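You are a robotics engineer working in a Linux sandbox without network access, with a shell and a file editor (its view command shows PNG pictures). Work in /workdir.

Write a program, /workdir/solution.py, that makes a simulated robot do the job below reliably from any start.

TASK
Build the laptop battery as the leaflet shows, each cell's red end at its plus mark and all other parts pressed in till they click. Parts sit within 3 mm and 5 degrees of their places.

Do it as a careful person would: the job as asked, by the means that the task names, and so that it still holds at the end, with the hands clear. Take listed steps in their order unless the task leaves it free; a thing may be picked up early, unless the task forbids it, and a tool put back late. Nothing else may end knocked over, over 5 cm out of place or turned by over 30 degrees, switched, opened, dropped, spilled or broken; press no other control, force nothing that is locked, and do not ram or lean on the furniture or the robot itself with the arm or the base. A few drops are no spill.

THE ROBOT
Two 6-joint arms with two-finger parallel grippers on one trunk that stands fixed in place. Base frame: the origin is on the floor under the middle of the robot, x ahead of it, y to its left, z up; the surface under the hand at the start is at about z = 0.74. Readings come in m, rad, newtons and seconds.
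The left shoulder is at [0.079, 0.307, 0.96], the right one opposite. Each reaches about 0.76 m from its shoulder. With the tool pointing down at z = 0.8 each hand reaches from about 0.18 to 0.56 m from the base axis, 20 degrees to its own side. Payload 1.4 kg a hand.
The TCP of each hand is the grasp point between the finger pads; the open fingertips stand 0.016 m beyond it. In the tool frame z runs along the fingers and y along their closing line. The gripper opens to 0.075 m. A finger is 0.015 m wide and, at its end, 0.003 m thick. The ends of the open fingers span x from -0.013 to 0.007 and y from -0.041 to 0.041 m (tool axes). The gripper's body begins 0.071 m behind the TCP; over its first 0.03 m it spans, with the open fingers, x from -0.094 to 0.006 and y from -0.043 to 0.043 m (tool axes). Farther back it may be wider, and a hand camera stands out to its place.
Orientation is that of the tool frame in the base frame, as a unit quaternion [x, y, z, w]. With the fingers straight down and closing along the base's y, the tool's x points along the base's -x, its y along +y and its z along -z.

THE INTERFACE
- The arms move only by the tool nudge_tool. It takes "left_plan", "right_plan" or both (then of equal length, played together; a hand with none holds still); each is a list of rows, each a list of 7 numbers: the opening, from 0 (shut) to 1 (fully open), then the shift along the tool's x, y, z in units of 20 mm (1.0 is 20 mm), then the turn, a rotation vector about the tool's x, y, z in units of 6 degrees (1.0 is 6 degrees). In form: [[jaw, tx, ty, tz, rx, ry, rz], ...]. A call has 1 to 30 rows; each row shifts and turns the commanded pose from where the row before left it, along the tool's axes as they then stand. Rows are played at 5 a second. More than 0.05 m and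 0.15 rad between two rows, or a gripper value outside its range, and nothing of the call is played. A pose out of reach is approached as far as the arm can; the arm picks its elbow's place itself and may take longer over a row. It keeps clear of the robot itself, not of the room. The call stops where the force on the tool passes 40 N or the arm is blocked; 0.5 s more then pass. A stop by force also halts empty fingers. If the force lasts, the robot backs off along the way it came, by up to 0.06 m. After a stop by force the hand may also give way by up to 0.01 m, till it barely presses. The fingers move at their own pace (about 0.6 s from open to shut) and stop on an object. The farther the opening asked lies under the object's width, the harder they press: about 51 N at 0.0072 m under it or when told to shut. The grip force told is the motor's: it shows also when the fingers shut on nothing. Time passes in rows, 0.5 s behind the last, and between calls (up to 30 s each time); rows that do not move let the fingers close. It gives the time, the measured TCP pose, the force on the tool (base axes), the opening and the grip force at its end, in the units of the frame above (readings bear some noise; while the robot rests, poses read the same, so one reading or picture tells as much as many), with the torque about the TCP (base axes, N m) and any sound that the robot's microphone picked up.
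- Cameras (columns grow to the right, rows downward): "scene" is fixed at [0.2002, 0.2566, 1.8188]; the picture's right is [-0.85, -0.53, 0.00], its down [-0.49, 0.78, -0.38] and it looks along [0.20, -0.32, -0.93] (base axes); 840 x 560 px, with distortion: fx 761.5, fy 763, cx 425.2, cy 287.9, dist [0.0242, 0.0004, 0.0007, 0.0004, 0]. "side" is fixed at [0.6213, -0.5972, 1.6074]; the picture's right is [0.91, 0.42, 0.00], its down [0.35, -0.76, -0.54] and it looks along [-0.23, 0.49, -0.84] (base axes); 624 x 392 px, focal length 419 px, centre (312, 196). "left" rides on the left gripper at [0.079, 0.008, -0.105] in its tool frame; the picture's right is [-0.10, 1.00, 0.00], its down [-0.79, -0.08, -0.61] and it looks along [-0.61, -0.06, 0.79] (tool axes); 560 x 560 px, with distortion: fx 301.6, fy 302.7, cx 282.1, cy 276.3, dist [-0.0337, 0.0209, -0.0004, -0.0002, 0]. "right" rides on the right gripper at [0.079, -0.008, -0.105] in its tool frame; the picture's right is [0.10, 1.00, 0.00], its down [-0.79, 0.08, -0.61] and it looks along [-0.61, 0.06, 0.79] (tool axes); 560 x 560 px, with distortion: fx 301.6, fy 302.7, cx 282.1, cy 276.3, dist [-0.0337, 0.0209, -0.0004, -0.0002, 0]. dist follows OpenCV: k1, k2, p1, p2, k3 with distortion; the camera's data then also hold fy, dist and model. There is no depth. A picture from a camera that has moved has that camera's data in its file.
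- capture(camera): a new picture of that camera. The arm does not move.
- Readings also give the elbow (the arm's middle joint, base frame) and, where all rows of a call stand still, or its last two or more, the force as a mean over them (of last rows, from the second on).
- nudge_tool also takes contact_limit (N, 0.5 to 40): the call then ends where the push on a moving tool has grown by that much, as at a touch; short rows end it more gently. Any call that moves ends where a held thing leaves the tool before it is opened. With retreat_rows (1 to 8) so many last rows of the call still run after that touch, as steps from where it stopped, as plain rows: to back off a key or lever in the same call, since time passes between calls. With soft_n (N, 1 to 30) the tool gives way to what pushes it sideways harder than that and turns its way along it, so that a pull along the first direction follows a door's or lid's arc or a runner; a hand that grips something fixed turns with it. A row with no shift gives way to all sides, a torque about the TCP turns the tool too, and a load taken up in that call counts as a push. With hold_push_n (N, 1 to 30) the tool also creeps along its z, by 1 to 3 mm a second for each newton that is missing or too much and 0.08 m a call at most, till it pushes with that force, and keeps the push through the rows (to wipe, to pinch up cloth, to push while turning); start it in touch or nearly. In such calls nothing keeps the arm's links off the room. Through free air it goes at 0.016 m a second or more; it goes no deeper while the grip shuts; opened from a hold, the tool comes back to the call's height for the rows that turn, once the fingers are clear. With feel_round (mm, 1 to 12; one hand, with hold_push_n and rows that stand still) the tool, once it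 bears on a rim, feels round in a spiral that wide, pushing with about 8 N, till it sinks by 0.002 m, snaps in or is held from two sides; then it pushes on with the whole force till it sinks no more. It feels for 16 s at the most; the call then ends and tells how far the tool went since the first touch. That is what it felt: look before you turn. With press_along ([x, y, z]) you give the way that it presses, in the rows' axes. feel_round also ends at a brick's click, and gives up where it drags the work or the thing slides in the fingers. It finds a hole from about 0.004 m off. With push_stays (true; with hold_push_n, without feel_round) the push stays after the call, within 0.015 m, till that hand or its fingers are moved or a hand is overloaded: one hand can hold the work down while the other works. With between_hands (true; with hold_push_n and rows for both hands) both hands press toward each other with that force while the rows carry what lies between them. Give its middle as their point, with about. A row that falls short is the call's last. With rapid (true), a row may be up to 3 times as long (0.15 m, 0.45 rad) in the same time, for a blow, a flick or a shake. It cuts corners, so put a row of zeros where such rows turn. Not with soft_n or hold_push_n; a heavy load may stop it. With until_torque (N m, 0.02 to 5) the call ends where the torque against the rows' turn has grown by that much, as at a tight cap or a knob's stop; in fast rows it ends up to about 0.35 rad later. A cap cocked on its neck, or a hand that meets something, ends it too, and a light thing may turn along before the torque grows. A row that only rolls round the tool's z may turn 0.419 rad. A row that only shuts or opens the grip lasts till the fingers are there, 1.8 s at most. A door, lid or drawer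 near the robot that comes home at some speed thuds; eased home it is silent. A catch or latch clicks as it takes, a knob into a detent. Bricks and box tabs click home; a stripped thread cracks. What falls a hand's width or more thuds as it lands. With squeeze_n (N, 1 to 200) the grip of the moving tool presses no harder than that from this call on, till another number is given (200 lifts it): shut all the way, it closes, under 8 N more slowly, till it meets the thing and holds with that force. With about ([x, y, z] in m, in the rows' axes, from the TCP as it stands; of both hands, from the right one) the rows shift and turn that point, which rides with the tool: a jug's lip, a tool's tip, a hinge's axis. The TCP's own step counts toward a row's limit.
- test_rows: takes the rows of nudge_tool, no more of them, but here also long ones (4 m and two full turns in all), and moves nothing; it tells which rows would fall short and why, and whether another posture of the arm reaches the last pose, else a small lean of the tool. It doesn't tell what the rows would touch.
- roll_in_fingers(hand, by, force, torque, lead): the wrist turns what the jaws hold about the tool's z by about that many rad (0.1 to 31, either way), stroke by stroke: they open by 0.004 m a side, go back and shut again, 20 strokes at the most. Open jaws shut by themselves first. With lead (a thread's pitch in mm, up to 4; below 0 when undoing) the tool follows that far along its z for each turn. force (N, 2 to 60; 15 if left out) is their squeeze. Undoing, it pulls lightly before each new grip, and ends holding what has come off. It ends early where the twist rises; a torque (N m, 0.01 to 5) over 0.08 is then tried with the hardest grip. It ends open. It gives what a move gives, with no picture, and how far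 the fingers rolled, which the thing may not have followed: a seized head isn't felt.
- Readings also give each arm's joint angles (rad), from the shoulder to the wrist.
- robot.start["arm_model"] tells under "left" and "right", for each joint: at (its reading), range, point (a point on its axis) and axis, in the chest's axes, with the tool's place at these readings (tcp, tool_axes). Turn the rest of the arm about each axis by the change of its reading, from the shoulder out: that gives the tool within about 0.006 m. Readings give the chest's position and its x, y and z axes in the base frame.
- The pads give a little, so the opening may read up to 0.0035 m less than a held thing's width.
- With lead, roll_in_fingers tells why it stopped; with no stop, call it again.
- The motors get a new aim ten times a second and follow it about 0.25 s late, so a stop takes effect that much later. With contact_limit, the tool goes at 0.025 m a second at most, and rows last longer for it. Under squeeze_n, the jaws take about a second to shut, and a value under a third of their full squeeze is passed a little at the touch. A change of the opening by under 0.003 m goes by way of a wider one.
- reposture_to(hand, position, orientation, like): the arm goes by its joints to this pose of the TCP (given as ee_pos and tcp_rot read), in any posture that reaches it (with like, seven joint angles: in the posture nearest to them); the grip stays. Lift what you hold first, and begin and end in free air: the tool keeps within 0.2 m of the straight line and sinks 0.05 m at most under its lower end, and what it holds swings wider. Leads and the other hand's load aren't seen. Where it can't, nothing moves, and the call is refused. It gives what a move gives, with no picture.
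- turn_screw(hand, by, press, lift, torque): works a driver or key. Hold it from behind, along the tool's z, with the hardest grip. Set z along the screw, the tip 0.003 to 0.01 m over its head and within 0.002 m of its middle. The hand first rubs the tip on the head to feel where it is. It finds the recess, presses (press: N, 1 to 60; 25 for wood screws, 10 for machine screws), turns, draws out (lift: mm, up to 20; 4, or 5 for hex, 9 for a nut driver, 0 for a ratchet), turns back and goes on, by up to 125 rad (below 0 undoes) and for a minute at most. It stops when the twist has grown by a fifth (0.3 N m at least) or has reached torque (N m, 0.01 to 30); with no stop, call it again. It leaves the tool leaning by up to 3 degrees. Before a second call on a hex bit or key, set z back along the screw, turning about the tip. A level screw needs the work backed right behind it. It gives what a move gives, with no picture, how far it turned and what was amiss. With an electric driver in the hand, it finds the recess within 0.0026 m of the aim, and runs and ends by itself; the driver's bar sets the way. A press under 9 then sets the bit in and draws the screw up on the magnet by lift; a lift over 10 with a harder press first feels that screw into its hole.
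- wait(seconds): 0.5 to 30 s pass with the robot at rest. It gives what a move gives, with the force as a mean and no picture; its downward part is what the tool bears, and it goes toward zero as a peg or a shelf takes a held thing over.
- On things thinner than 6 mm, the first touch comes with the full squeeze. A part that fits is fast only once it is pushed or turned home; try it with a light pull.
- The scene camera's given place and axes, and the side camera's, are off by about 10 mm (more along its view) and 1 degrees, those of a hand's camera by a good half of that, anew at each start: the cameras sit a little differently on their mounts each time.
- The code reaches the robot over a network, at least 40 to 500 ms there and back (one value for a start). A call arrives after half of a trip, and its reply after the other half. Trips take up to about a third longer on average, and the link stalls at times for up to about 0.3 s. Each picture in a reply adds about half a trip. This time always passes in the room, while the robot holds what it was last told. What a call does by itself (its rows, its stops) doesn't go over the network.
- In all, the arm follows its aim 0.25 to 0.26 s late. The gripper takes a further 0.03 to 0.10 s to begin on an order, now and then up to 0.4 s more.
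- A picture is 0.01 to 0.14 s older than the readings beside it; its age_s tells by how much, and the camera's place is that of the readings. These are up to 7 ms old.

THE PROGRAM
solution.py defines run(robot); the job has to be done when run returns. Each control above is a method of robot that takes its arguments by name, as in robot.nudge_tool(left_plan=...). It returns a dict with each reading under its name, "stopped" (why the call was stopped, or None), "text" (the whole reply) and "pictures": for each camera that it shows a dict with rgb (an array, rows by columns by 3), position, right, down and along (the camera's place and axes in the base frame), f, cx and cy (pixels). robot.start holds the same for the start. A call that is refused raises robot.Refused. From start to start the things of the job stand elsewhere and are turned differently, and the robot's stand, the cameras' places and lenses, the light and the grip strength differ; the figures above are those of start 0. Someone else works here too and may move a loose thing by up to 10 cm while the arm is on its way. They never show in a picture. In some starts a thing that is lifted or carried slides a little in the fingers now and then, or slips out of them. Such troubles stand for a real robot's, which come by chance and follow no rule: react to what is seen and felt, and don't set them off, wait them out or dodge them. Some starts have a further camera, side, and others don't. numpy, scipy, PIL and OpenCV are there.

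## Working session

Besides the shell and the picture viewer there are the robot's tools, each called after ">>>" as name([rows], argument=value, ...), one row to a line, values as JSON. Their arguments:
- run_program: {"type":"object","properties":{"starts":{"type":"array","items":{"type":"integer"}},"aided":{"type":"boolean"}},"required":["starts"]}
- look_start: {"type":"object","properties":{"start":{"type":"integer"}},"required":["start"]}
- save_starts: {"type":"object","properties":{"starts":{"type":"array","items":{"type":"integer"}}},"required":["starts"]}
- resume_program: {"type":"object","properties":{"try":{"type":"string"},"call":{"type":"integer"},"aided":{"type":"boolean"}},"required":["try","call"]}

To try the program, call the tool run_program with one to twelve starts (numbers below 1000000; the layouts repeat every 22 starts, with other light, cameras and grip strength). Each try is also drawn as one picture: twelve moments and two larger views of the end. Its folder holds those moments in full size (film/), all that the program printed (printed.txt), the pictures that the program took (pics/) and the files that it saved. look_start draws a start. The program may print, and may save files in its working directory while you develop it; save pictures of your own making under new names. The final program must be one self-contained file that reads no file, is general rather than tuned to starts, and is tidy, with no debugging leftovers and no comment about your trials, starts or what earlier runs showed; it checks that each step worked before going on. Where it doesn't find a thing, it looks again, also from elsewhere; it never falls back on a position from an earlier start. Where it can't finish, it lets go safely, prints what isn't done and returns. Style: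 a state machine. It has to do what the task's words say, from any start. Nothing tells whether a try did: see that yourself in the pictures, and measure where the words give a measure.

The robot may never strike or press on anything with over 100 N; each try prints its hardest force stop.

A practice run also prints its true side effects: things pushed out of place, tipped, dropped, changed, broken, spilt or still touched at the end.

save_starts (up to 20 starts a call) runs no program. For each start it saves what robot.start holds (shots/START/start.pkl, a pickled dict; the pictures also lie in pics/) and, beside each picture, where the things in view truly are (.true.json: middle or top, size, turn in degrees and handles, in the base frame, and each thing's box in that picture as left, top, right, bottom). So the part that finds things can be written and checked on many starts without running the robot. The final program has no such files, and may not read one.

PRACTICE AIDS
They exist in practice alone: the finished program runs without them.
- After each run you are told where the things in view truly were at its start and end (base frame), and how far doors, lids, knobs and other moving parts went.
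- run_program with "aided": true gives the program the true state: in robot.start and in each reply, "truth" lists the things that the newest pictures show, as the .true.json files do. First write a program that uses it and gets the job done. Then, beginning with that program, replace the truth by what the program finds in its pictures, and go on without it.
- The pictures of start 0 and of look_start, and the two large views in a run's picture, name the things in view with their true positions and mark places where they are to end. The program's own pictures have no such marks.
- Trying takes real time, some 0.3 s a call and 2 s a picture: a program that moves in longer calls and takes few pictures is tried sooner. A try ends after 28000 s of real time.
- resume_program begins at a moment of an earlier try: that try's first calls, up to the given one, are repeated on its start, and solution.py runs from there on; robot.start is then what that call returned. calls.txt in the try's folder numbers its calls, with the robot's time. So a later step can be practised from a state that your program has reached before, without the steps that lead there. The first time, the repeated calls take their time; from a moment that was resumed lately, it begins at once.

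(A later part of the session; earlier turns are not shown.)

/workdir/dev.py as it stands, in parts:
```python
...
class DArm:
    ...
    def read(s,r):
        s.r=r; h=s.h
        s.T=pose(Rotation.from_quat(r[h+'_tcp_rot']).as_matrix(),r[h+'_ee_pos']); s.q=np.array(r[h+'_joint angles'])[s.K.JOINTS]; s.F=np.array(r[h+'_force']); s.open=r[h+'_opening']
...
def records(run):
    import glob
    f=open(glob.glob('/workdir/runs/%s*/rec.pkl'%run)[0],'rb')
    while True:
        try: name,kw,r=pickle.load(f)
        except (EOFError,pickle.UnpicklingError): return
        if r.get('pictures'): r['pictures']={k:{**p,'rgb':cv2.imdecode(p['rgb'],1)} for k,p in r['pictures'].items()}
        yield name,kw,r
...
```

```bash
cd /workdir; export OMP_NUM_THREADS=1; rm -f t[0-9]*.py; cat > t1.py <<'E'
exec(open('dev.py').read())
import sys
for i,(n,kw,r) in enumerate(records(sys.argv[1])):
    if r.get('heard') or r.get('stopped'):
        print(i,n,len(kw.get('right_plan',[])),r['clock'],r.get('heard'),r.get('stopped'),r['right_ee_pos'],r['right_force'],r['right_opening'])
E
python t1.py 010; echo; python t1.py 009; grep -n "" runs/010*/printed.txt | cut -c1-220 | sed -n 1,200p
```

```text
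56 nudge_tool 3 75.0 snap None [0.4536, -0.1339, 0.7749] [-0.5, 0.6, -0.1] 0.0034
101 nudge_tool 2 123.3 pop None [0.4547, -0.135, 0.7752] [-1.9, 0.8, 0.1] 0.0034
102 nudge_tool 1 124.1 snap None [0.4549, -0.1355, 0.7744] [2.7, 1.6, 3.6] 0.0034
197 nudge_tool 3 233.5 snap None [0.4791, -0.1507, 0.7813] [1.0, -0.4, 3.7] 0.0
241 nudge_tool 4 282.1 snap None [0.4788, -0.0336, 0.7766] [0.4, -0.6, 1.2] 0.006

35 nudge_tool 2 49.1 snap None [0.4519, -0.2058, 0.7715] [2.8, 0.6, 14.2] 0.0036
38 nudge_tool 3 51.6 pop None [0.4521, -0.2051, 0.7737] [-1.8, -0.4, 1.4] 0.0036
93 nudge_tool 2 111.2 snap None [0.4787, -0.1502, 0.7719] [0.6, 1.3, 14.2] 0.006
96 nudge_tool 3 113.8 pop None [0.4796, -0.1503, 0.7743] [0.9, 0.0, 2.3] 0.006
1:swing miss [-0.55  0.81 -1.3  -0.26  0.07 -0.11] (0.8969521044992743, array([ 1.52, -0.03,  0.04,  0.67, -0.33, -0.95]))
2:swing miss [-0.43 -0.25  1.2  -0.2  -0.19 -0.17] (0.7892441860465116, array([-0.04, -0.11,  0.9 , -0.76, -0.67, -0.04]))
3:swing miss [-2.53 -0.58  0.57 -0.02 -0.06 -0.12] (0.7518463810930576, array([ 0.75, -1.91, -0.17,  0.18,  0.31, -0.05]))
4:swing miss [-0.37  0.17  1.78  0.2   0.11 -0.01] (0.7507246376811594, array([-0.39,  1.49,  0.  , -0.45, -0.03, -0.16]))
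5:swing miss [ 0.71 -0.43 -0.35  0.33 -0.25  0.01] (0.8501577287066246, array([ 0.69,  0.99, -0.69, -0.11,  0.22,  0.  ]))
6:swing miss [0.27 1.4  0.14 0.04 0.18 0.18] (0.7921092564491654, array([ 0.94,  0.11, -0.74, -0.06, -0.01, -0.08]))
7:PLATE
8:  locate 1.0 [ 370.4 -199.6  749. ] -48.0
9:  locate 0.99 [ 370.4 -199.1  749. ] -47.9
10:  at grasp [ 0.15  1.01 -0.56 -0.3  -0.18 -0.01]
11:  grip 0.0034 51.5 [ 0.22  1.49 -0.72 -0.4  -0.13 -0.01]
12:  in hand 1.0 [-0.01  1.66 -0.    0.21 -0.01  0.44]
13:  in hand 1.0 [-0.17  0.   -0.    0.01 -0.    0.09]
14:  tray (0.7525622254758418, array([-0.14, -0.36,  0.28,  0.08,  0.05, -0.13]))
15:   high [-0.28 -2.13 29.29 -0.09  0.03  0.34] [-1.8 -1.   1.1] 0.0034 [([0.455, -0.138, 0.788], 90.0, 1)]
16:off (0, 0, 0) [ 0.47  0.12 11.19  0.19] ->    [-1.34  0.33  1.69  0.13  0.11 -0.15] [0.2 0.3 0.7] 0.0034 [([0.454, -0.136, 0.76], 89.0, 1)]
17:off (1, 0, 0) [ 2.61  0.41 12.1   0.21] ->    [ 2.15  0.28  7.39  0.09 -0.33 -0.06] [-0.8  0.2  2.9] 0.0034 [([0.457, -0.136, 0.767], 90.0, 1)]
18:off (-1, 0, 0) [-1.43  0.07  9.26  0.12] ->    [-1.25  0.61  2.29  0.04  0.1   0.09] [ 0.2 -1.4  0.7] 0.0034 [([0.454, -0.136, 0.76], 90.0, 0)]
19:off (2, 0, 0) [ 0.84 -1.32  8.73 -0.16] ->    [ 1.5  -0.22  8.08 -0.11  0.13 -0.04] [-2.7 -2.1  1.8] 0.0034 [([0.456, -0.137, 0.767], 89.0, 0)]
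20:off (-2, 0, 0) [-2.62 -0.44  8.74  0.04] ->    [-2.77 -0.6   8.28 -0.14  0.22 -0.01] [2.3 0.8 7.5] 0.0034 [([0.452, -0.136, 0.767], 90.0, 0)]
21:off (3, 0, 0) [ 2.29 -1.3   8.87 -0.16] ->    [ 4.18 -0.46  8.08  0.11 -0.3  -0.09] [-2.5 -1.1  3. ] 0.0034 [([0.459, -0.137, 0.767], 89.0, 1)]
22:off (0, 1, 0) [-1.04  1.03  8.01  0.09] ->    [-1.07  0.91  0.54 -0.12  0.29 -0.04] [-0.5  0.6 -0.1] 0.0034 ['heard: snap', ([0.454, -0.135, 0.759], 90.0, 0)]
23:off (0, -1, 0) [-2.43 -2.26  7.65 -0.13] ->    [-1.78 -1.98  3.14 -0.11  0.29  0.11] [-2.7 -1.3  1.7] 0.0034 [([0.453, -0.138, 0.761], 90.0, 0)]
24:off (0, 2, 0) [-2.53  1.4   3.86 -0.17] ->    [-1.68  1.29  3.13 -0.22  0.39  0.25] [ 0.9 -0.4 -1.1] 0.0034 [([0.453, -0.135, 0.762], 90.0, 0)]
25:off (0, -2, 0) [-1.02 -3.16  8.7  -0.17] ->    [-1.51 -1.75  2.05 -0.22  0.1   0.07] [-0.3 -0.1  0.2] 0.0034 [([0.454, -0.138, 0.761], 90.0, 0)]
26:off (0, 3, 0) [-0.67  3.29 10.43 -0.08] ->    [-1.53  2.87  2.67 -0.14  0.33 -0.13] [-1.1  0.   1.6] 0.0034 [([0.453, -0.133, 0.761], 90.0, 0)]
27:off (0, 0, 3) [-0.77 -0.37  8.74  2.94] ->    [-1.95 -0.83  3.47 -0.16  0.43  3.11] [-1.2 -0.5  1.3] 0.0034 [([0.453, -0.138, 0.762], 93.0, 0)]
28:  in hand 0.73 [-0.25  0.03 -0.    0.03  0.    0.12]
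29:  tray (0.30783582089552236, array([-0.59, -0.21, -0.42,  0.05, -0.06, -0.04]))
30:   mid [-1.12 -1.27 17.52 -0.1  -0.01  0.24] [-0.6  1.1 -1.5] 0.0034 [([0.455, -0.138, 0.776], 90.0, 0)]
31:  in hand 0.76 [-0.06  0.05  0.    0.06  0.    0.23]
32:  tray (0.5203915171288744, array([-0.62,  0.56, -1.62,  0.16, -0.26,  0.  ]))
33:   low [-0.83 -0.26 10.61 -0.2   0.19  0.05] [-1.9 -1.5  0.6] 0.0034 [([0.455, -0.137, 0.768], 89.0, 0)]
34:   down [-0.07  0.44  0.63  0.15 -0.16  0.08] [1.3 0.3 4.6] 0.0034 [([0.455, -0.136, 0.758], 89.0, 0)]
35:   push 6 [-0.24 -0.12 -0.29 -0.06 -0.07 -0.01] [-1.5 -0.7  5.9] 0.0034 [([0.455, -0.136, 0.758], 89.0, 0)]
36:   push 9 [-0.3   0.13 -0.79 -0.02  0.23  0.14] [2.2 0.1 8.5] 0.0034 [([0.455, -0.136, 0.758], 89.0, 0)]
37:   push 12 [-0.63  0.09 -0.82 -0.05  0.08 -0.04] [ 2.1 -0.1  9.9] 0.0034 [([0.455, -0.136, 0.758], 89.0, 0)]
38:   push 14 [-0.24 -0.21 -1.75 -0.17  0.26  0.1 ] [-1.1 -0.4 13.2] 0.0034 [([0.455, -0.136, 0.758], 89.0, 0)]
39:   push 16 [-0.69 -0.02 -1.63 -0.05  0.08  0.  ] [ 2.5  1.2 12.6] 0.0034 [([0.455, -0.136, 0.758], 89.0, 0)]
40:   push 18 [-1.08 -0.3  -2.01 -0.06  0.17  0.06] [ 0.3 -0.6 13.8] 0.0034 [([0.455, -0.136, 0.758], 89.0, 0)]
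41:   push 14 [-0.66  0.04 -1.36 -0.11  0.07  0.01] [ 0.1 -0.4  9.1] 0.0034 [([0.455, -0.136, 0.758], 89.0, 0)]
42:   push 10 [-0.54  0.   -1.07 -0.04  0.05  0.12] [-0.7  0.   7.6] 0.0034 [([0.455, -0.136, 0.758], 89.0, 0)]
43:   push 7 [-0.62  0.33 -0.6  -0.1   0.26 -0.05] [-2.1 -1.5  5.5] 0.0034 [([0.455, -0.136, 0.758], 89.0, 0)]
44:   push 5 [-0.03  0.3   0.26 -0.03  0.17  0.15] [ 0.9 -0.1  2.2] 0.0034 [([0.455, -0.136, 0.758], 89.0, 0)]
45:   push 3 [-0.11  0.63  0.5  -0.03  0.17  0.02] [ 0.  -0.6  0.9] 0.0034 [([0.455, -0.136, 0.758], 89.0, 0)]
46:   push 1 [ 0.03  0.5   0.7  -0.03  0.17  0.01] [ 2.2  1.3 -0.2] 0.0034 [([0.455, -0.136, 0.758], 89.0, 0)]
47:   push 0 [-0.45  0.46  1.06  0.02  0.07  0.06] [-0.1 -0.2 -0.8] 0.0034 [([0.455, -0.136, 0.758], 89.0, 0)]
48:   push -2 [-0.32  0.32  0.92  0.02  0.07  0.06] [-1.9  0.8  0.1] 0.0034 ['heard: pop', ([0.455, -0.136, 0.759], 89.0, 0)]
49:   open [-0.35  0.27  0.42  0.04  0.01  0.03] [0.8 0.4 0.5] 0.0114 [([0.455, -0.136, 0.758], 89.0, 0)]
50:   tap 3 [-1.18 -0.49 -0.17 -0.14  0.3   0.13] [-2.9 -1.   3.2] 0.0 [([0.455, -0.136, 0.758], 89.0, 0)]
51:   tap 6 [-0.34 -0.57  0.18 -0.19  0.25  0.05] [0.7 0.3 3.5] 0.0 [([0.455, -0.136, 0.758], 89.0, 0)]
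52:   tap 9 [-1.27 -0.65 -0.47 -0.14  0.09 -0.01] [2.  0.4 7.4] 0.0 [([0.455, -0.136, 0.758], 89.0, 0)]
53:   tap 12 [-1.21 -0.91 -1.2  -0.19  0.19  0.06] [-1.1 -1.  11.5] 0.0 [([0.455, -0.136, 0.758], 89.0, 0)]
54:   tap 15 [-1.15 -0.81 -0.9  -0.13  0.15  0.04] [ 0.1  0.8 12.1] 0.0 [([0.455, -0.136, 0.758], 89.0, 0)]
55:   tap 18 [-1.71 -0.86 -2.45 -0.22  0.33  0.02] [-1.3 -1.4 17.5] 0.0 [([0.455, -0.136, 0.758], 89.0, 0)]
56:   tap 22 [-1.51 -1.39 -2.25 -0.21  0.32  0.04] [-1.2 -0.6 16.6] 0.0 [([0.455, -0.136, 0.758], 89.0, 0)]
57:   ease 6 [-0.43 -0.29 -0.21 -0.05  0.17 -0.12] [-0.3 -0.7  3.6] 0.0 [([0.455, -0.136, 0.758], 89.0, 0)]
58:   ease 0 [ 0.11 -0.69  1.15  0.04  0.18  0.15] [-1.5 -0.2 -0.4] 0.0 [([0.455, -0.136, 0.758], 89.0, 0)]
59:   up [-0.13 -0.43 30.22 -0.01  0.01 -0.21] [-0.2 -0.6 -1.1] 0.0 [([0.455, -0.136, 0.758], 89.0, 0)]
60:GAUGE
61:  locate 0.92 [ 390.  -274.8  748.5] -3.9
62:  locate 0.86 [ 390.1 -274.9  748.5] -4.5
63:  at grasp [ 1.37  0.35 -0.02 -0.06  0.34 -0.19]
64:  grip 0.006 50.6 [ 0.77 -0.82  0.04  0.11  0.25  0.04]
65:  in hand 0.97 [ 0.31 -0.88  0.01 -0.07  0.    0.11]
66:  in hand 0.78 [ 0.01 -0.47  0.    0.01  0.    0.12]
67:  tray (0.7541229385307346, array([ 0.17,  0.81,  0.1 , -0.09,  0.35, -0.03]))
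68:   high [ 0.32  3.39 30.33  0.18  0.53  0.48] [ 0.3  0.3 -0.2] 0.006 [([0.477, -0.152, 0.788], 90.0, 0)]
69:off (0, 0, 0) [0.77 0.39 9.52 0.09] ->    [-0.54 -0.88  3.18 -0.25 -0.21 -0.1 ] [-0.2 -0.9 -0.3] 0.006 [([0.481, -0.153, 0.761], 90.0, 0)]
70:off (1, 0, 0) [ 1.51  2.06  9.97 -0.07] ->    [0.83 1.08 7.62 0.07 0.19 0.04] [-0.9 -0.8  3.6] 0.006 [([0.479, -0.152, 0.766], 90.0, 0)]
71:off (-1, 0, 0) [-1.74  2.95  8.83  0.  ] ->    [-1.38  1.69  6.91  0.27  0.13 -0.11] [-2.9 -0.9  4. ] 0.006 [([0.478, -0.154, 0.766], 89.0, 0)]
72:off (2, 0, 0) [1.64 3.15 9.37 0.21] ->    [ 1.78  1.4   7.53  0.3   0.3  -0.09] [1.7 0.7 4.4] 0.006 [([0.478, -0.151, 0.766], 89.0, 1)]
73:off (-2, 0, 0) [-4.42  4.25  7.86 -0.05] ->    [-3.54  2.75  7.6   0.55  0.33  0.08] [-2.5 -0.8  4.5] 0.006 [([0.477, -0.157, 0.766], 90.0, 0)]
74:off (3, 0, 0) [ 2.49  2.84  8.47 -0.24] ->    [2.62 1.28 7.5  0.27 0.08 0.13] [0.2 0.9 3.5] 0.006 [([0.478, -0.15, 0.766], 90.0, 1)]
75:off (0, 1, 0) [-0.39  2.54  9.37 -0.1 ] ->    [-0.53  0.98  7.35  0.08  0.17  0.02] [ 0.  -0.7  2.6] 0.006 [([0.478, -0.153, 0.766], 90.0, 1)]
76:off (0, -1, 0) [-0.75 -0.29 10.27 -0.13] ->    [-0.45 -1.14  3.13  0.1  -0.03 -0.01] [-0.5  0.2 -0.1] 0.006 [([0.481, -0.153, 0.762], 90.0, 1)]
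77:off (0, 2, 0) [-0.04  2.4  11.38  0.1 ] ->    [-0.05  2.82  6.91  0.34  0.07  0.05] [-0.8 -0.1  3. ] 0.006 [([0.476, -0.153, 0.766], 90.0, 1)]
78:off (0, -2, 0) [-2.2   1.42  9.   -0.05] ->    [ 0.51 -1.81  3.64  0.24 -0.08  0.09] [-1.3 -0.7  1.5] 0.006 [([0.482, -0.153, 0.762], 90.0, 1)]
79:off (0, 3, 0) [0.01 5.02 9.86 0.05] ->    [0.3  3.23 7.07 0.13 0.02 0.17] [-2.  -0.4  3.7] 0.006 [([0.477, -0.152, 0.766], 90.0, 1)]
80:off (0, 0, 3) [-0.96  1.31  9.41  2.99] ->    [-0.48  1.18  7.29  0.27  0.06  3.08] [-1.2 -1.3  4.4] 0.006 [([0.479, -0.154, 0.766], 93.0, 1)]
81:  in hand 0.85 [-0.02  0.3   0.    0.04  0.    0.06]
82:  tray (0.7267175572519083, array([-0.58,  0.07,  0.37,  0.12, -0.13, -0.  ]))
83:   mid [ 0.09  0.2  16.64  0.22 -0.06  0.32] [-3.1 -0.4  0.4] 0.006 [([0.481, -0.153, 0.775], 90.0, 1)]
84:  in hand 0.85 [0.01 0.15 0.   0.13 0.01 0.46]
85:  tray (0.7410852713178294, array([-0.45,  0.43, -0.12,  0.06, -0.12, -0.05]))
86:   low [ 0.38 -0.14 10.35  0.17 -0.12  0.36] [0.1 0.3 1.6] 0.006 [([0.481, -0.152, 0.769], 89.0, 1)]
87:   down [ 0.4  -0.67 -0.62 -0.34 -0.22 -0.24] [-0.9  0.3  1.4] 0.006 [([0.481, -0.153, 0.758], 89.0, 2)]
88:   open [ 0.77 -3.49 -0.7  -0.96 -0.23 -0.07] [-2.2  0.1  3.9] 0.013 [([0.482, -0.153, 0.757], 89.0, 0)]
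89:   tap 3 [-0.75 -0.75 -0.44  0.01 -0.01 -0.1 ] [1.9 0.5 2.4] 0.0 [([0.482, -0.153, 0.758], 89.0, 0)]
90:   tap 6 [-0.45 -0.39 -0.94  0.   -0.15 -0.08] [2.2 0.9 6.4] 0.0 [([0.482, -0.153, 0.758], 89.0, 0)]
91:   tap 9 [-0.23  0.09 -1.46 -0.05 -0.08  0.03] [ 0.  -1.1  5.1] 0.0 [([0.482, -0.153, 0.758], 89.0, 0)]
92:   tap 12 [ 0.03  0.33 -2.43 -0.01 -0.15 -0.18] [-0.2 -1.2  9.4] 0.0 [([0.482, -0.153, 0.758], 89.0, 0)]
93:   tap 15 [ 0.19  0.14 -2.74  0.11 -0.13  0.03] [-1.1 -0.7  9.8] 0.0 [([0.482, -0.153, 0.758], 89.0, 0)]
94:   tap 18 [ 0.13  0.58 -3.04  0.12 -0.17 -0.14] [ 1.9 -0.4 14.5] 0.0 [([0.482, -0.153, 0.757], 89.0, 0)]
95:   tap 22 [ 0.34  0.54 -3.41  0.06 -0.11  0.02] [ 2.1  0.2 18. ] 0.0 [([0.482, -0.153, 0.757], 89.0, 0)]
96:   ease 6 [ 0.06 -0.59 -1.44 -0.22  0.05 -0.  ] [ 1.  -0.4  3.9] 0.0 [([0.482, -0.153, 0.758], 89.0, 0)]
97:   ease 0 [-0.17 -0.85 -0.41 -0.35  0.06  0.04] [ 0.5 -0.3  0. ] 0.0 [([0.482, -0.153, 0.758], 89.0, 0)]
98:   up [-0.26  0.89 28.33 -0.18  0.02  0.05] [ 0.1 -0.3 -1.4] 0.0 [([0.482, -0.153, 0.758], 89.0, 0)]
99:BOARD
100:  locate 0.81 [ 502.4 -285.8  748. ] 63.5
101:  locate 0.8 [ 502.6 -286.2  748. ] 63.3
102:  at grasp [-0.63 -0.66 -2.03  0.21 -0.17 -0.13]
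103:  grip 0.006 50.7 [-0.37 -0.67 -1.49  0.29 -0.13 -0.12]
104:  in hand 0.9 [ 0.14 -0.72 -0.01  0.05  0.01  0.36]
105:  in hand 0.77 [-0.04 -0.25  0.   -0.04  0.   -0.3 ]
106:  tray (0.7450980392156863, array([0.38, 2.28, 0.1 , 0.66, 0.03, 0.  ]))
107:   high [ 1.05  4.66 28.87  0.17 -0.03 -0.41] [3.  1.5 0.4] 0.006 [([0.476, -0.036, 0.786], 90.0, 0)]
108:off (0, 0, 0) [-0.71  1.37  8.75 -0.12] ->    [-0.1   0.6   7.94 -0.25 -0.07  0.09] [-2.9 -1.   3.2] 0.006 [([0.48, -0.037, 0.766], 90.0, 0)]
109:off (1, 0, 0) [ 0.33  2.27  9.05 -0.09] ->    [0.76 1.08 8.36 0.04 0.16 0.2 ] [0.3 0.9 5.7] 0.006 [([0.48, -0.036, 0.766], 90.0, 0)]
110:off (-1, 0, 0) [-2.06  0.74  9.56 -0.04] ->    [-1.76  0.69  8.12 -0.03  0.    0.01] [-3.4 -3.1  2.3] 0.006 [([0.481, -0.038, 0.766], 90.0, 0)]
111:off (2, 0, 0) [2.99 1.71 9.3  0.  ] ->    [ 3.3   1.25  7.91 -0.19  0.04  0.12] [0.4 1.4 5.1] 0.006 [([0.48, -0.034, 0.766], 90.0, 0)]
112:off (-2, 0, 0) [-2.78 -0.12  8.43  0.04] ->    [-0.69  0.01 -0.76 -0.38 -0.07  0.26] [ 0.4 -0.6  1.2] 0.006 ['heard: snap', ([0.481, -0.037, 0.757], 91.0, 0)]
113:off (3, 0, 0) [3.36 1.02 7.17 0.12] ->    [2.93 1.04 1.41 0.13 0.28 0.26] [3.2 2.4 1.9] 0.006 [([0.481, -0.035, 0.758], 90.0, 1)]
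114:off (0, 1, 0) [-1.23  1.8   8.03 -0.18] ->    [-1.    2.06  2.41  0.45 -0.02 -0.2 ] [-0.8 -1.7  2.1] 0.006 [([0.479, -0.037, 0.76], 90.0, 1)]
115:off (0, -1, 0) [ 1.86 -2.2   6.07 -0.07] ->    [ 2.04 -2.24  2.6  -0.46 -0.42  0.08] [1.9 3.6 4. ] 0.006 [([0.484, -0.035, 0.76], 90.0, 1)]
116:off (0, 2, 0) [-1.58  6.15  4.35 -0.18] ->    [ 2.7   1.07  2.78 -0.23 -0.35  0.22] [-1.1  0.1  1.1] 0.006 [([0.481, -0.034, 0.76], 90.0, 0)]
117:off (0, -2, 0) [-0.54 -0.29  8.4  -0.  ] ->    [-0.86 -0.15  1.18  0.49  0.19  0.06] [2.9 2.6 5. ] 0.006 [([0.481, -0.038, 0.758], 90.0, 1)]
118:off (0, 3, 0) [-2.65  7.65  3.94 -0.28] ->    [ 1.27  1.6   2.22 -0.31 -0.24 -0.11] [-3.4 -2.4 -0.4] 0.006 [([0.48, -0.035, 0.759], 90.0, 0)]
119:off (0, 0, 3) [-1.35  2.23  7.44  2.66] ->    [-2.03  2.51  1.21  0.5   0.23  2.8 ] [1.4 1.8 3.1] 0.006 [([0.478, -0.039, 0.759], 93.0, 2)]
120:  in hand 0.74 [ 0.15  0.02  0.   -0.07  0.    0.48]
121:  tray (0.31222707423580787, array([-0.21, -0.64, -2.49,  0.27, -0.04, -0.2 ]))
122:   mid [ 0.75  1.34 18.09  0.02 -0.1   0.26] [-5.2 -3.9 -1.1] 0.006 [([0.481, -0.035, 0.775], 90.0, 1)]
123:  in hand 0.74 [ 0.02  0.14  0.   -0.02  0.    0.27]
124:  tray (0.2936802973977695, array([-0.27, -1.03,  0.04,  0.2 ,  0.13,  0.03]))
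125:   low [-3.19  2.99  4.17  0.69  0.42  0.12] [-1.7  0.1  0.6] 0.006 [([0.48, -0.039, 0.761], 90.0, 2)]
126:   down [ 0.08 -1.07  0.17 -0.24 -0.23  0.05] [-1.5 -0.9  2.6] 0.006 [([0.482, -0.036, 0.757], 90.0, 1)]
127:   push 6 [ 0.49 -0.39 -0.94 -0.3  -0.31  0.05] [4.2 3.2 7.6] 0.006 [([0.482, -0.036, 0.757], 90.0, 0)]
128:   push 9 [ 0.56 -0.31 -1.82  0.15  0.02 -0.09] [-2.8 -2.7  7.1] 0.006 [([0.482, -0.036, 0.757], 90.0, 0)]
129:   push 12 [ 0.77  0.22 -2.08  0.05 -0.22  0.06] [ 0.6 -0.6  8.6] 0.006 [([0.482, -0.036, 0.757], 90.0, 0)]
130:   push 14 [ 0.5   0.24 -3.4  -0.   -0.15  0.09] [ 2.8  2.4 14.6] 0.006 [([0.482, -0.036, 0.757], 90.0, 0)]
131:   push 16 [ 0.15  0.53 -3.83 -0.05 -0.08  0.09] [-2.4 -1.5 14.1] 0.006 [([0.482, -0.036, 0.757], 90.0, 0)]
132:   push 18 [ 0.48  0.45 -4.26 -0.07 -0.09  0.01] [ 0.7  0.8 17.5] 0.006 [([0.482, -0.036, 0.757], 90.0, 0)]
133:   push 22 [ 1.01  0.38 -4.8   0.02 -0.1   0.12] [ 1.  -0.2 21.5] 0.006 [([0.482, -0.036, 0.757], 90.0, 0)]
134:   push 26 [ 1.11  0.86 -4.61  0.04 -0.1   0.1 ] [ 1.1  1.4 19.9] 0.006 [([0.482, -0.037, 0.757], 90.0, 0)]
135:   ease [ 0.6  -0.67 -0.34 -0.15  0.18  0.13] [-2.5 -1.5  1.3] 0.006 [([0.482, -0.036, 0.757], 90.0, 1)]
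136:   open [-0.43  0.84 -5.01  0.33  0.5   0.15] [-2.3 -1.9  0.7] 0.013 [([0.481, -0.036, 0.757], 90.0, 0)]
137:   up [-1.37  2.11 21.33  0.45  0.76  0.34] [-0.8 -0.7 -0.1] 0.013 [([0.481, -0.036, 0.757], 90.0, 0)]
```

View /workdir/start0/pics/000_scene.png

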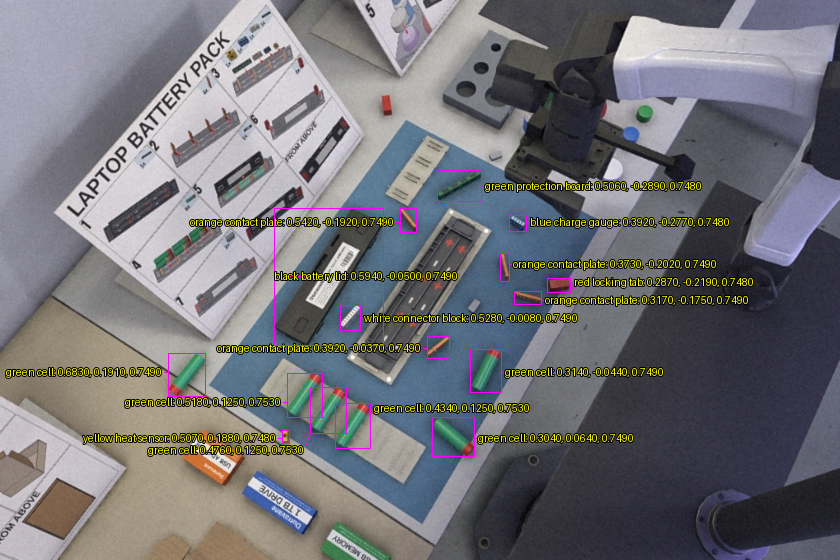

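```bash
cd /workdir; export OMP_NUM_THREADS=1; cat > t1.py <<'E'
exec(open('dev.py').read())
import sys
rs=eval(sys.argv[2])
for i,(n,kw,r) in enumerate(records(sys.argv[1])):
    if any(a<=i<=b for a,b in rs):
        p=np.array(r.get('right_ee_pos',[9,9,9]))
        t=[(x['name'][:12],x['centre'].tolist(),x['yaw'],x['tilt']) for x in r.get('truth',[]) if np.linalg.norm(x['centre'][:2]-p[:2])<0.015]
        print(i,n[:5],len(kw.get('right_plan',[])),r.get('clock'),r.get('heard',''),r.get('right_ee_pos'),r.get('right_force'),r.get('right_opening'),t)
E
python t1.py 010 "[(52,66),(84,106),(192,200),(238,252),(272,290)]"; echo; python t1.py 009 "[(28,41),(86,99)]"
```

```text
28 captu 0 None  None None None []Traceback (most recent call last):
  File "/workdir/t1.py", line 7, in <module>
    t=[(x['name'][:12],x['centre'].tolist(),x['yaw'],x['tilt']) for x in r.get('truth',[]) if np.linalg.norm(x['centre'][:2]-p[:2])<0.015]
                       ^^^^^^^^^^^^^^^^^^
AttributeError: 'list' object has no attribute 'tolist'
Traceback (most recent call last):
  File "/workdir/t1.py", line 7, in <module>
    t=[(x['name'][:12],x['centre'].tolist(),x['yaw'],x['tilt']) for x in r.get('truth',[]) if np.linalg.norm(x['centre'][:2]-p[:2])<0.015]
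                       ^^^^^^^^^^^^^^^^^^
AttributeError: 'list' object has no attribute 'tolist'
```

```bash
cd /workdir; export OMP_NUM_THREADS=1; sed -i "s/x\['centre'\].tolist()/x['centre']/" t1.py
python t1.py 010 "[(52,66),(84,106),(192,200),(238,252),(272,290)]" | grep -v captu; echo; python t1.py 009 "[(28,41),(86,99)]" | grep -v captu; python - <<'E'
exec(open('/workdir/dev.py').read())
for i,(n,kw,r) in enumerate(records('010')):
    if i in (56,101): print(r['text']); print(r['truth'][0])
E
```

```text
52 nudge 3 71.0  [0.4586, -0.1331, 0.791] [1.4, 0.4, -0.2] 0.0034 [('orange conta', [0.459, -0.136, 0.773], 90.0, 0)]
53 nudge 2 72.0  [0.4546, -0.1308, 0.7932] [4.8, 0.7, 0.3] 0.0034 [('orange conta', [0.456, -0.135, 0.775], 90.0, 0)]
54 nudge 5 73.5  [0.4537, -0.1332, 0.7822] [0.0, -0.6, 1.3] 0.0034 [('orange conta', [0.454, -0.135, 0.766], 90.0, 0)]
56 nudge 3 75.0 snap [0.4536, -0.1339, 0.7749] [-0.5, 0.6, -0.1] 0.0034 [('orange conta', [0.454, -0.135, 0.759], 90.0, 0)]
57 nudge 3 76.2  [0.4539, -0.1329, 0.7813] [-0.9, 0.3, -1.3] 0.0034 [('orange conta', [0.455, -0.135, 0.764], 89.0, 0)]
58 nudge 3 77.4  [0.4532, -0.1352, 0.7917] [2.2, 0.4, -1.3] 0.0034 [('orange conta', [0.454, -0.136, 0.774], 90.0, 0)]
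59 nudge 5 79.0  [0.4522, -0.1372, 0.7823] [2.5, 0.5, -1.4] 0.0034 [('orange conta', [0.453, -0.139, 0.766], 89.0, 0)]
61 nudge 4 80.8  [0.4523, -0.1354, 0.7775] [-2.7, -1.3, 1.7] 0.0034 [('orange conta', [0.453, -0.138, 0.761], 90.0, 0)]
62 nudge 3 82.0  [0.4523, -0.1363, 0.7856] [0.6, 0.1, -1.4] 0.0034 [('orange conta', [0.453, -0.139, 0.768], 90.0, 0)]
63 nudge 3 83.2  [0.4534, -0.1303, 0.7929] [-2.6, -2.1, -0.7] 0.0034 [('orange conta', [0.455, -0.134, 0.776], 90.0, 0)]
64 nudge 5 84.8  [0.452, -0.1329, 0.7796] [1.6, 1.2, -1.2] 0.0034 [('orange conta', [0.452, -0.135, 0.763], 89.0, 0)]
66 nudge 2 86.0  [0.453, -0.1332, 0.779] [0.9, -0.4, -1.1] 0.0034 [('orange conta', [0.453, -0.135, 0.762], 90.0, 0)]
85 nudge 5 107.5  [0.4537, -0.1337, 0.7844] [-1.9, -1.5, 0.6] 0.0034 [('orange conta', [0.455, -0.138, 0.768], 89.0, 0)]
87 nudge 6 109.7  [0.4542, -0.1342, 0.7742] [1.3, 0.3, 4.6] 0.0034 [('orange conta', [0.455, -0.136, 0.758], 89.0, 0)]
88 nudge 2 110.7  [0.454, -0.1351, 0.7735] [-1.5, -0.7, 5.9] 0.0034 [('orange conta', [0.455, -0.136, 0.758], 89.0, 0)]
89 nudge 2 111.6  [0.4542, -0.1352, 0.7733] [2.2, 0.1, 8.5] 0.0034 [('orange conta', [0.455, -0.136, 0.758], 89.0, 0)]
90 nudge 2 112.6  [0.4537, -0.1336, 0.7735] [2.1, -0.1, 9.9] 0.0034 [('orange conta', [0.455, -0.136, 0.758], 89.0, 0)]
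91 nudge 2 113.6  [0.4542, -0.1354, 0.7723] [-1.1, -0.4, 13.2] 0.0034 [('orange conta', [0.455, -0.136, 0.758], 89.0, 0)]
92 nudge 2 114.6  [0.4538, -0.1341, 0.7727] [2.5, 1.2, 12.6] 0.0034 [('orange conta', [0.455, -0.136, 0.758], 89.0, 0)]
93 nudge 2 115.5  [0.4539, -0.1357, 0.7722] [0.3, -0.6, 13.8] 0.0034 [('orange conta', [0.455, -0.136, 0.758], 89.0, 0)]
94 nudge 2 116.5  [0.4535, -0.1334, 0.7732] [0.1, -0.4, 9.1] 0.0034 [('orange conta', [0.455, -0.136, 0.758], 89.0, 0)]
95 nudge 2 117.5  [0.4543, -0.1351, 0.7735] [-0.7, 0.0, 7.6] 0.0034 [('orange conta', [0.455, -0.136, 0.758], 89.0, 0)]
96 nudge 2 118.5  [0.4533, -0.1334, 0.7736] [-2.1, -1.5, 5.5] 0.0034 [('orange conta', [0.455, -0.136, 0.758], 89.0, 0)]
97 nudge 2 119.5  [0.4547, -0.1352, 0.7747] [0.9, -0.1, 2.2] 0.0034 [('orange conta', [0.455, -0.136, 0.758], 89.0, 0)]
98 nudge 2 120.4  [0.4538, -0.1328, 0.775] [0.0, -0.6, 0.9] 0.0034 [('orange conta', [0.455, -0.136, 0.758], 89.0, 0)]
99 nudge 2 121.4  [0.4546, -0.1345, 0.7752] [2.2, 1.3, -0.2] 0.0034 [('orange conta', [0.455, -0.136, 0.758], 89.0, 0)]
100 nudge 2 122.4  [0.4539, -0.1333, 0.7754] [-0.1, -0.2, -0.8] 0.0034 [('orange conta', [0.455, -0.136, 0.758], 89.0, 0)]
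101 nudge 2 123.3 pop [0.4547, -0.135, 0.7752] [-1.9, 0.8, 0.1] 0.0034 [('orange conta', [0.455, -0.136, 0.759], 89.0, 0)]
102 nudge 1 124.1 snap [0.4549, -0.1355, 0.7744] [2.7, 1.6, 3.6] 0.0034 [('orange conta', [0.455, -0.136, 0.758], 89.0, 0)]
103 nudge 2 125.7  [0.4543, -0.1349, 0.7748] [0.8, 0.4, 0.5] 0.0114 [('orange conta', [0.455, -0.136, 0.758], 89.0, 0)]
104 nudge 4 127.1  [0.4549, -0.1342, 0.7917] [-0.2, -0.2, -1.5] 0.0114 [('orange conta', [0.455, -0.136, 0.758], 89.0, 0)]
105 nudge 2 128.3  [0.4562, -0.1338, 0.7937] [0.5, 0.6, 0.1] 0.0 [('orange conta', [0.455, -0.136, 0.758], 89.0, 0)]
106 nudge 4 129.7  [0.4545, -0.1365, 0.7872] [-0.6, -0.1, 0.5] 0.0 [('orange conta', [0.455, -0.136, 0.758], 89.0, 0)]
192 nudge 6 227.4  [0.479, -0.1523, 0.7736] [-0.9, 0.3, 1.4] 0.006 [('blue charge ', [0.481, -0.153, 0.758], 89.0, 2)]
193 nudge 2 228.6  [0.4819, -0.1521, 0.7736] [-2.2, 0.1, 3.9] 0.013 [('blue charge ', [0.482, -0.153, 0.757], 89.0, 0)]
194 nudge 4 230.0  [0.4818, -0.154, 0.7899] [-1.8, -0.4, -0.8] 0.013 [('blue charge ', [0.482, -0.153, 0.757], 89.0, 0)]
195 nudge 2 231.2  [0.4826, -0.1532, 0.7913] [-1.2, -0.2, 0.7] 0.0 [('blue charge ', [0.482, -0.153, 0.757], 89.0, 0)]
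196 nudge 3 232.3  [0.4774, -0.1522, 0.7862] [-3.5, -1.4, 0.7] 0.0 [('blue charge ', [0.482, -0.153, 0.757], 89.0, 0)]
197 nudge 3 233.5 snap [0.4791, -0.1507, 0.7813] [1.0, -0.4, 3.7] 0.0 [('blue charge ', [0.482, -0.153, 0.757], 89.0, 0)]
198 nudge 2 234.5  [0.4791, -0.1506, 0.7821] [1.9, 0.5, 2.4] 0.0 [('blue charge ', [0.482, -0.153, 0.758], 89.0, 0)]
199 nudge 2 235.5  [0.4788, -0.1505, 0.7817] [2.2, 0.9, 6.4] 0.0 [('blue charge ', [0.482, -0.153, 0.758], 89.0, 0)]
200 nudge 2 236.5  [0.4783, -0.1501, 0.7813] [0.0, -1.1, 5.1] 0.0 [('blue charge ', [0.482, -0.153, 0.758], 89.0, 0)]
238 nudge 2 278.9  [0.4811, -0.0366, 0.7909] [1.5, 2.0, 0.2] 0.006 [('green protec', [0.482, -0.038, 0.771], 90.0, 1)]
239 nudge 4 280.4  [0.4805, -0.0365, 0.7856] [5.0, 3.5, -0.3] 0.006 [('green protec', [0.482, -0.039, 0.765], 90.0, 0)]
241 nudge 4 282.1 snap [0.4788, -0.0336, 0.7766] [0.4, -0.6, 1.2] 0.006 [('green protec', [0.481, -0.037, 0.757], 91.0, 0)]
242 nudge 3 283.2  [0.479, -0.0345, 0.785] [0.6, -0.2, -1.3] 0.006 [('green protec', [0.481, -0.036, 0.764], 91.0, 0)]
243 nudge 3 284.4  [0.4785, -0.0298, 0.7893] [-3.4, -2.3, -0.8] 0.006 [('green protec', [0.482, -0.033, 0.769], 90.0, 1)]
244 nudge 3 285.6  [0.4801, -0.0295, 0.7849] [4.2, 3.4, -1.3] 0.006 [('green protec', [0.482, -0.033, 0.764], 90.0, 1)]
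246 nudge 3 287.0  [0.4798, -0.0327, 0.7781] [3.2, 2.4, 1.9] 0.006 [('green protec', [0.481, -0.035, 0.758], 90.0, 1)]
247 nudge 3 288.2  [0.4821, -0.0315, 0.7925] [-1.6, -1.1, -1.7] 0.006 [('green protec', [0.484, -0.033, 0.772], 90.0, 0)]
248 nudge 2 289.2  [0.4786, -0.0356, 0.7898] [3.5, 2.7, -0.8] 0.006 [('green protec', [0.479, -0.037, 0.769], 90.0, 1)]
249 nudge 3 290.4  [0.4799, -0.036, 0.7851] [3.7, 2.4, -1.9] 0.006 [('green protec', [0.48, -0.037, 0.764], 90.0, 1)]
251 nudge 4 291.9  [0.4766, -0.0338, 0.7787] [-0.8, -1.7, 2.1] 0.006 [('green protec', [0.479, -0.037, 0.76], 90.0, 1)]
252 nudge 3 293.1  [0.4777, -0.0336, 0.7911] [4.1, 2.9, -1.0] 0.006 [('green protec', [0.479, -0.037, 0.77], 90.0, 1)]
272 nudge 3 314.2  [0.4808, -0.0306, 0.7951] [5.7, 3.8, -1.1] 0.006 [('green protec', [0.482, -0.033, 0.774], 90.0, 0)]
273 nudge 2 315.1  [0.4757, -0.0392, 0.789] [3.1, 2.9, -0.8] 0.006 [('green protec', [0.476, -0.04, 0.768], 93.0, 2)]
274 nudge 4 316.5  [0.4786, -0.0354, 0.7844] [0.2, 0.3, -0.5] 0.006 [('green protec', [0.48, -0.037, 0.765], 93.0, 1)]
276 nudge 3 318.0  [0.4766, -0.035, 0.7783] [1.4, 1.8, 3.1] 0.006 [('green protec', [0.478, -0.039, 0.759], 93.0, 2)]
277 nudge 3 319.1  [0.4759, -0.0358, 0.7879] [0.6, -0.2, -1.0] 0.006 [('green protec', [0.478, -0.038, 0.767], 93.0, 2)]
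278 nudge 3 320.3  [0.4794, -0.0343, 0.7947] [-5.2, -3.9, -1.1] 0.006 [('green protec', [0.481, -0.035, 0.775], 90.0, 1)]
280 nudge 6 322.5  [0.4785, -0.038, 0.781] [-1.7, 0.1, 0.6] 0.006 [('green protec', [0.48, -0.039, 0.761], 90.0, 2)]
282 nudge 3 323.9  [0.4798, -0.0327, 0.7763] [-1.5, -0.9, 2.6] 0.006 [('green protec', [0.482, -0.036, 0.757], 90.0, 1)]
283 nudge 2 324.9  [0.4793, -0.0321, 0.7761] [4.2, 3.2, 7.6] 0.006 [('green protec', [0.482, -0.036, 0.757], 90.0, 0)]
284 nudge 2 325.9  [0.4791, -0.0324, 0.775] [-2.8, -2.7, 7.1] 0.006 [('green protec', [0.482, -0.036, 0.757], 90.0, 0)]
285 nudge 2 326.9  [0.4794, -0.0326, 0.7749] [0.6, -0.6, 8.6] 0.006 [('green protec', [0.482, -0.036, 0.757], 90.0, 0)]
286 nudge 2 327.8  [0.4788, -0.032, 0.7736] [2.8, 2.4, 14.6] 0.006 [('green protec', [0.482, -0.036, 0.757], 90.0, 0)]
287 nudge 2 328.9  [0.4785, -0.0324, 0.7732] [-2.4, -1.5, 14.1] 0.006 [('green protec', [0.482, -0.036, 0.757], 90.0, 0)]
288 nudge 2 329.9  [0.4793, -0.0331, 0.7729] [0.7, 0.8, 17.5] 0.006 [('green protec', [0.482, -0.036, 0.757], 90.0, 0)]
289 nudge 2 330.9  [0.4782, -0.0318, 0.7721] [1.0, -0.2, 21.5] 0.006 [('green protec', [0.482, -0.036, 0.757], 90.0, 0)]
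290 nudge 2 331.8  [0.4792, -0.0334, 0.7721] [1.1, 1.4, 19.9] 0.006 [('green protec', [0.482, -0.037, 0.757], 90.0, 0)]

29 nudge 3 43.3  [0.4527, -0.2052, 0.7739] [2.9, 0.2, 2.2] 0.0036 [('orange conta', [0.455, -0.208, 0.759], 89.0, 3)]
30 nudge 2 44.2  [0.4527, -0.205, 0.7737] [3.2, 0.3, 2.4] 0.0036 [('orange conta', [0.454, -0.208, 0.759], 89.0, 3)]
31 nudge 2 45.2  [0.4529, -0.2063, 0.7729] [0.1, 0.7, 5.1] 0.0036 [('orange conta', [0.454, -0.208, 0.759], 89.0, 3)]
32 nudge 2 46.2  [0.4524, -0.2053, 0.7728] [0.2, 0.3, 6.0] 0.0036 [('orange conta', [0.454, -0.208, 0.759], 89.0, 4)]
33 nudge 2 47.2  [0.4521, -0.2055, 0.772] [0.8, -0.6, 10.4] 0.0036 [('orange conta', [0.454, -0.208, 0.759], 89.0, 4)]
34 nudge 2 48.1  [0.4522, -0.2058, 0.7716] [-2.1, -0.7, 12.3] 0.0036 [('orange conta', [0.454, -0.208, 0.759], 89.0, 4)]
35 nudge 2 49.1 snap [0.4519, -0.2058, 0.7715] [2.8, 0.6, 14.2] 0.0036 [('orange conta', [0.454, -0.208, 0.759], 89.0, 4)]
36 nudge 2 50.1  [0.4519, -0.2057, 0.7707] [-1.6, -0.8, 17.6] 0.0036 [('orange conta', [0.454, -0.208, 0.759], 89.0, 4)]
38 nudge 3 51.6 pop [0.4521, -0.2051, 0.7737] [-1.8, -0.4, 1.4] 0.0036 [('orange conta', [0.454, -0.208, 0.759], 89.0, 4)]
39 nudge 2 52.6  [0.4525, -0.2042, 0.7736] [-0.5, 0.3, 1.2] 0.0107 [('orange conta', [0.455, -0.207, 0.759], 92.0, 0)]
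40 nudge 7 54.6  [0.4517, -0.2049, 0.8129] [0.2, 0.1, -1.4] 0.0107 [('orange conta', [0.455, -0.207, 0.759], 92.0, 0)]
87 nudge 3 105.4  [0.4805, -0.1518, 0.775] [1.3, 1.1, 0.9] 0.006 [('blue charge ', [0.481, -0.152, 0.759], 89.0, 3)]
88 nudge 2 106.4  [0.4804, -0.1519, 0.7743] [2.2, 1.2, 2.2] 0.006 [('blue charge ', [0.481, -0.152, 0.758], 89.0, 3)]
89 nudge 2 107.3  [0.4797, -0.1501, 0.7742] [-0.2, -0.5, 2.8] 0.006 [('blue charge ', [0.481, -0.152, 0.758], 89.0, 3)]
90 nudge 2 108.3  [0.48, -0.152, 0.7737] [1.5, 0.9, 4.7] 0.006 [('blue charge ', [0.481, -0.152, 0.758], 89.0, 3)]
91 nudge 2 109.3  [0.4793, -0.1504, 0.7731] [-0.5, -0.4, 5.2] 0.006 [('blue charge ', [0.481, -0.152, 0.758], 89.0, 3)]
92 nudge 2 110.3  [0.4796, -0.1522, 0.7726] [-1.2, 0.0, 8.7] 0.006 [('blue charge ', [0.481, -0.152, 0.758], 89.0, 3)]
93 nudge 2 111.2 snap [0.4787, -0.1502, 0.7719] [0.6, 1.3, 14.2] 0.006 [('blue charge ', [0.481, -0.152, 0.758], 89.0, 3)]
94 nudge 2 112.2  [0.4788, -0.1521, 0.7713] [0.7, 0.8, 15.3] 0.006 [('blue charge ', [0.481, -0.152, 0.758], 89.0, 3)]
96 nudge 3 113.8 pop [0.4796, -0.1503, 0.7743] [0.9, 0.0, 2.3] 0.006 [('blue charge ', [0.481, -0.152, 0.758], 89.0, 3)]
97 nudge 2 115.0  [0.4837, -0.1494, 0.7748] [0.9, 1.3, 0.1] 0.013 [('blue charge ', [0.483, -0.152, 0.759], 89.0, 0)]
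98 nudge 7 117.0  [0.483, -0.152, 0.8136] [-0.3, -0.5, -0.8] 0.013 [('blue charge ', [0.483, -0.152, 0.759], 89.0, 0)]
clock: 75.0
left_ee_pos: [0.2991, 0.4029, 0.957]
left_tcp_rot: [-0.001, 1.0, 0.003, -0.003]
left_force: [-0.1, -0.5, -0.2]
left_moment: [0.0, -0.01, -0.02]
left_opening: 0.0749
left_gripper_force: 0.1
left_joint angles: [-0.344, 0.117, 0.0, 1.794, 1.234, 1.58, -0.342]
left_elbow: [0.108, 0.3169, 1.2219]
right_ee_pos: [0.4536, -0.1339, 0.7749]
right_tcp_rot: [0.016, 1.0, 0.006, -0.003]
right_force: [-0.5, 0.6, -0.1]
right_moment: [-0.03, 0.06, 0.02]
right_opening: 0.0034
right_gripper_force: 51.5
right_joint angles: [0.356, 0.953, 0.0, 1.257, 0.932, 1.557, 0.387]
right_elbow: [0.2807, -0.218, 1.113]
right joints allow a turn about the tool's z of: [1.571, -2.443]
chest position: [-0.0001, -0.0001, 0.96]
chest axes: [[1.0, 0.0, 0.0], [0.0, 1.0, 0.0], [0.0, 0.0, 1.0]]
heard: snap
{'name': 'green cell', 'centre': [0.304, 0.064, 0.749], 'size': [0.065, 0.018, 0.018], 'yaw': 171.0, 'tilt': 0, 'foot_top_z': [0.74, 0.758]}
clock: 123.3
left_ee_pos: [0.2991, 0.403, 0.957]
left_tcp_rot: [-0.001, 1.0, 0.003, -0.003]
left_force: [0.5, -0.2, -0.2]
left_moment: [0.0, 0.0, 0.01]
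left_opening: 0.0749
left_gripper_force: 0.1
left_joint angles: [-0.344, 0.117, 0.0, 1.794, 1.234, 1.58, -0.342]
left_elbow: [0.108, 0.3169, 1.2219]
right_ee_pos: [0.4547, -0.135, 0.7752]
right_tcp_rot: [0.018, 1.0, 0.007, 0.0]
right_force: [-1.9, 0.8, 0.1]
right_moment: [0.03, -0.03, 0.0]
right_opening: 0.0034
right_gripper_force: 51.0
right_joint angles: [0.353, 0.949, 0.0, 1.262, 0.925, 1.559, 0.389]
right_elbow: [0.2799, -0.2191, 1.1139]
right joints allow a turn about the tool's z of: [1.571, -2.443]
chest position: [-0.0001, -0.0001, 0.96]
chest axes: [[1.0, 0.0, 0.0], [0.0, 1.0, 0.0], [0.0, 0.0, 1.0]]
heard: pop
{'name': 'green cell', 'centre': [0.304, 0.064, 0.749], 'size': [0.065, 0.018, 0.018], 'yaw': 171.0, 'tilt': 0, 'foot_top_z': [0.74, 0.758]}
```

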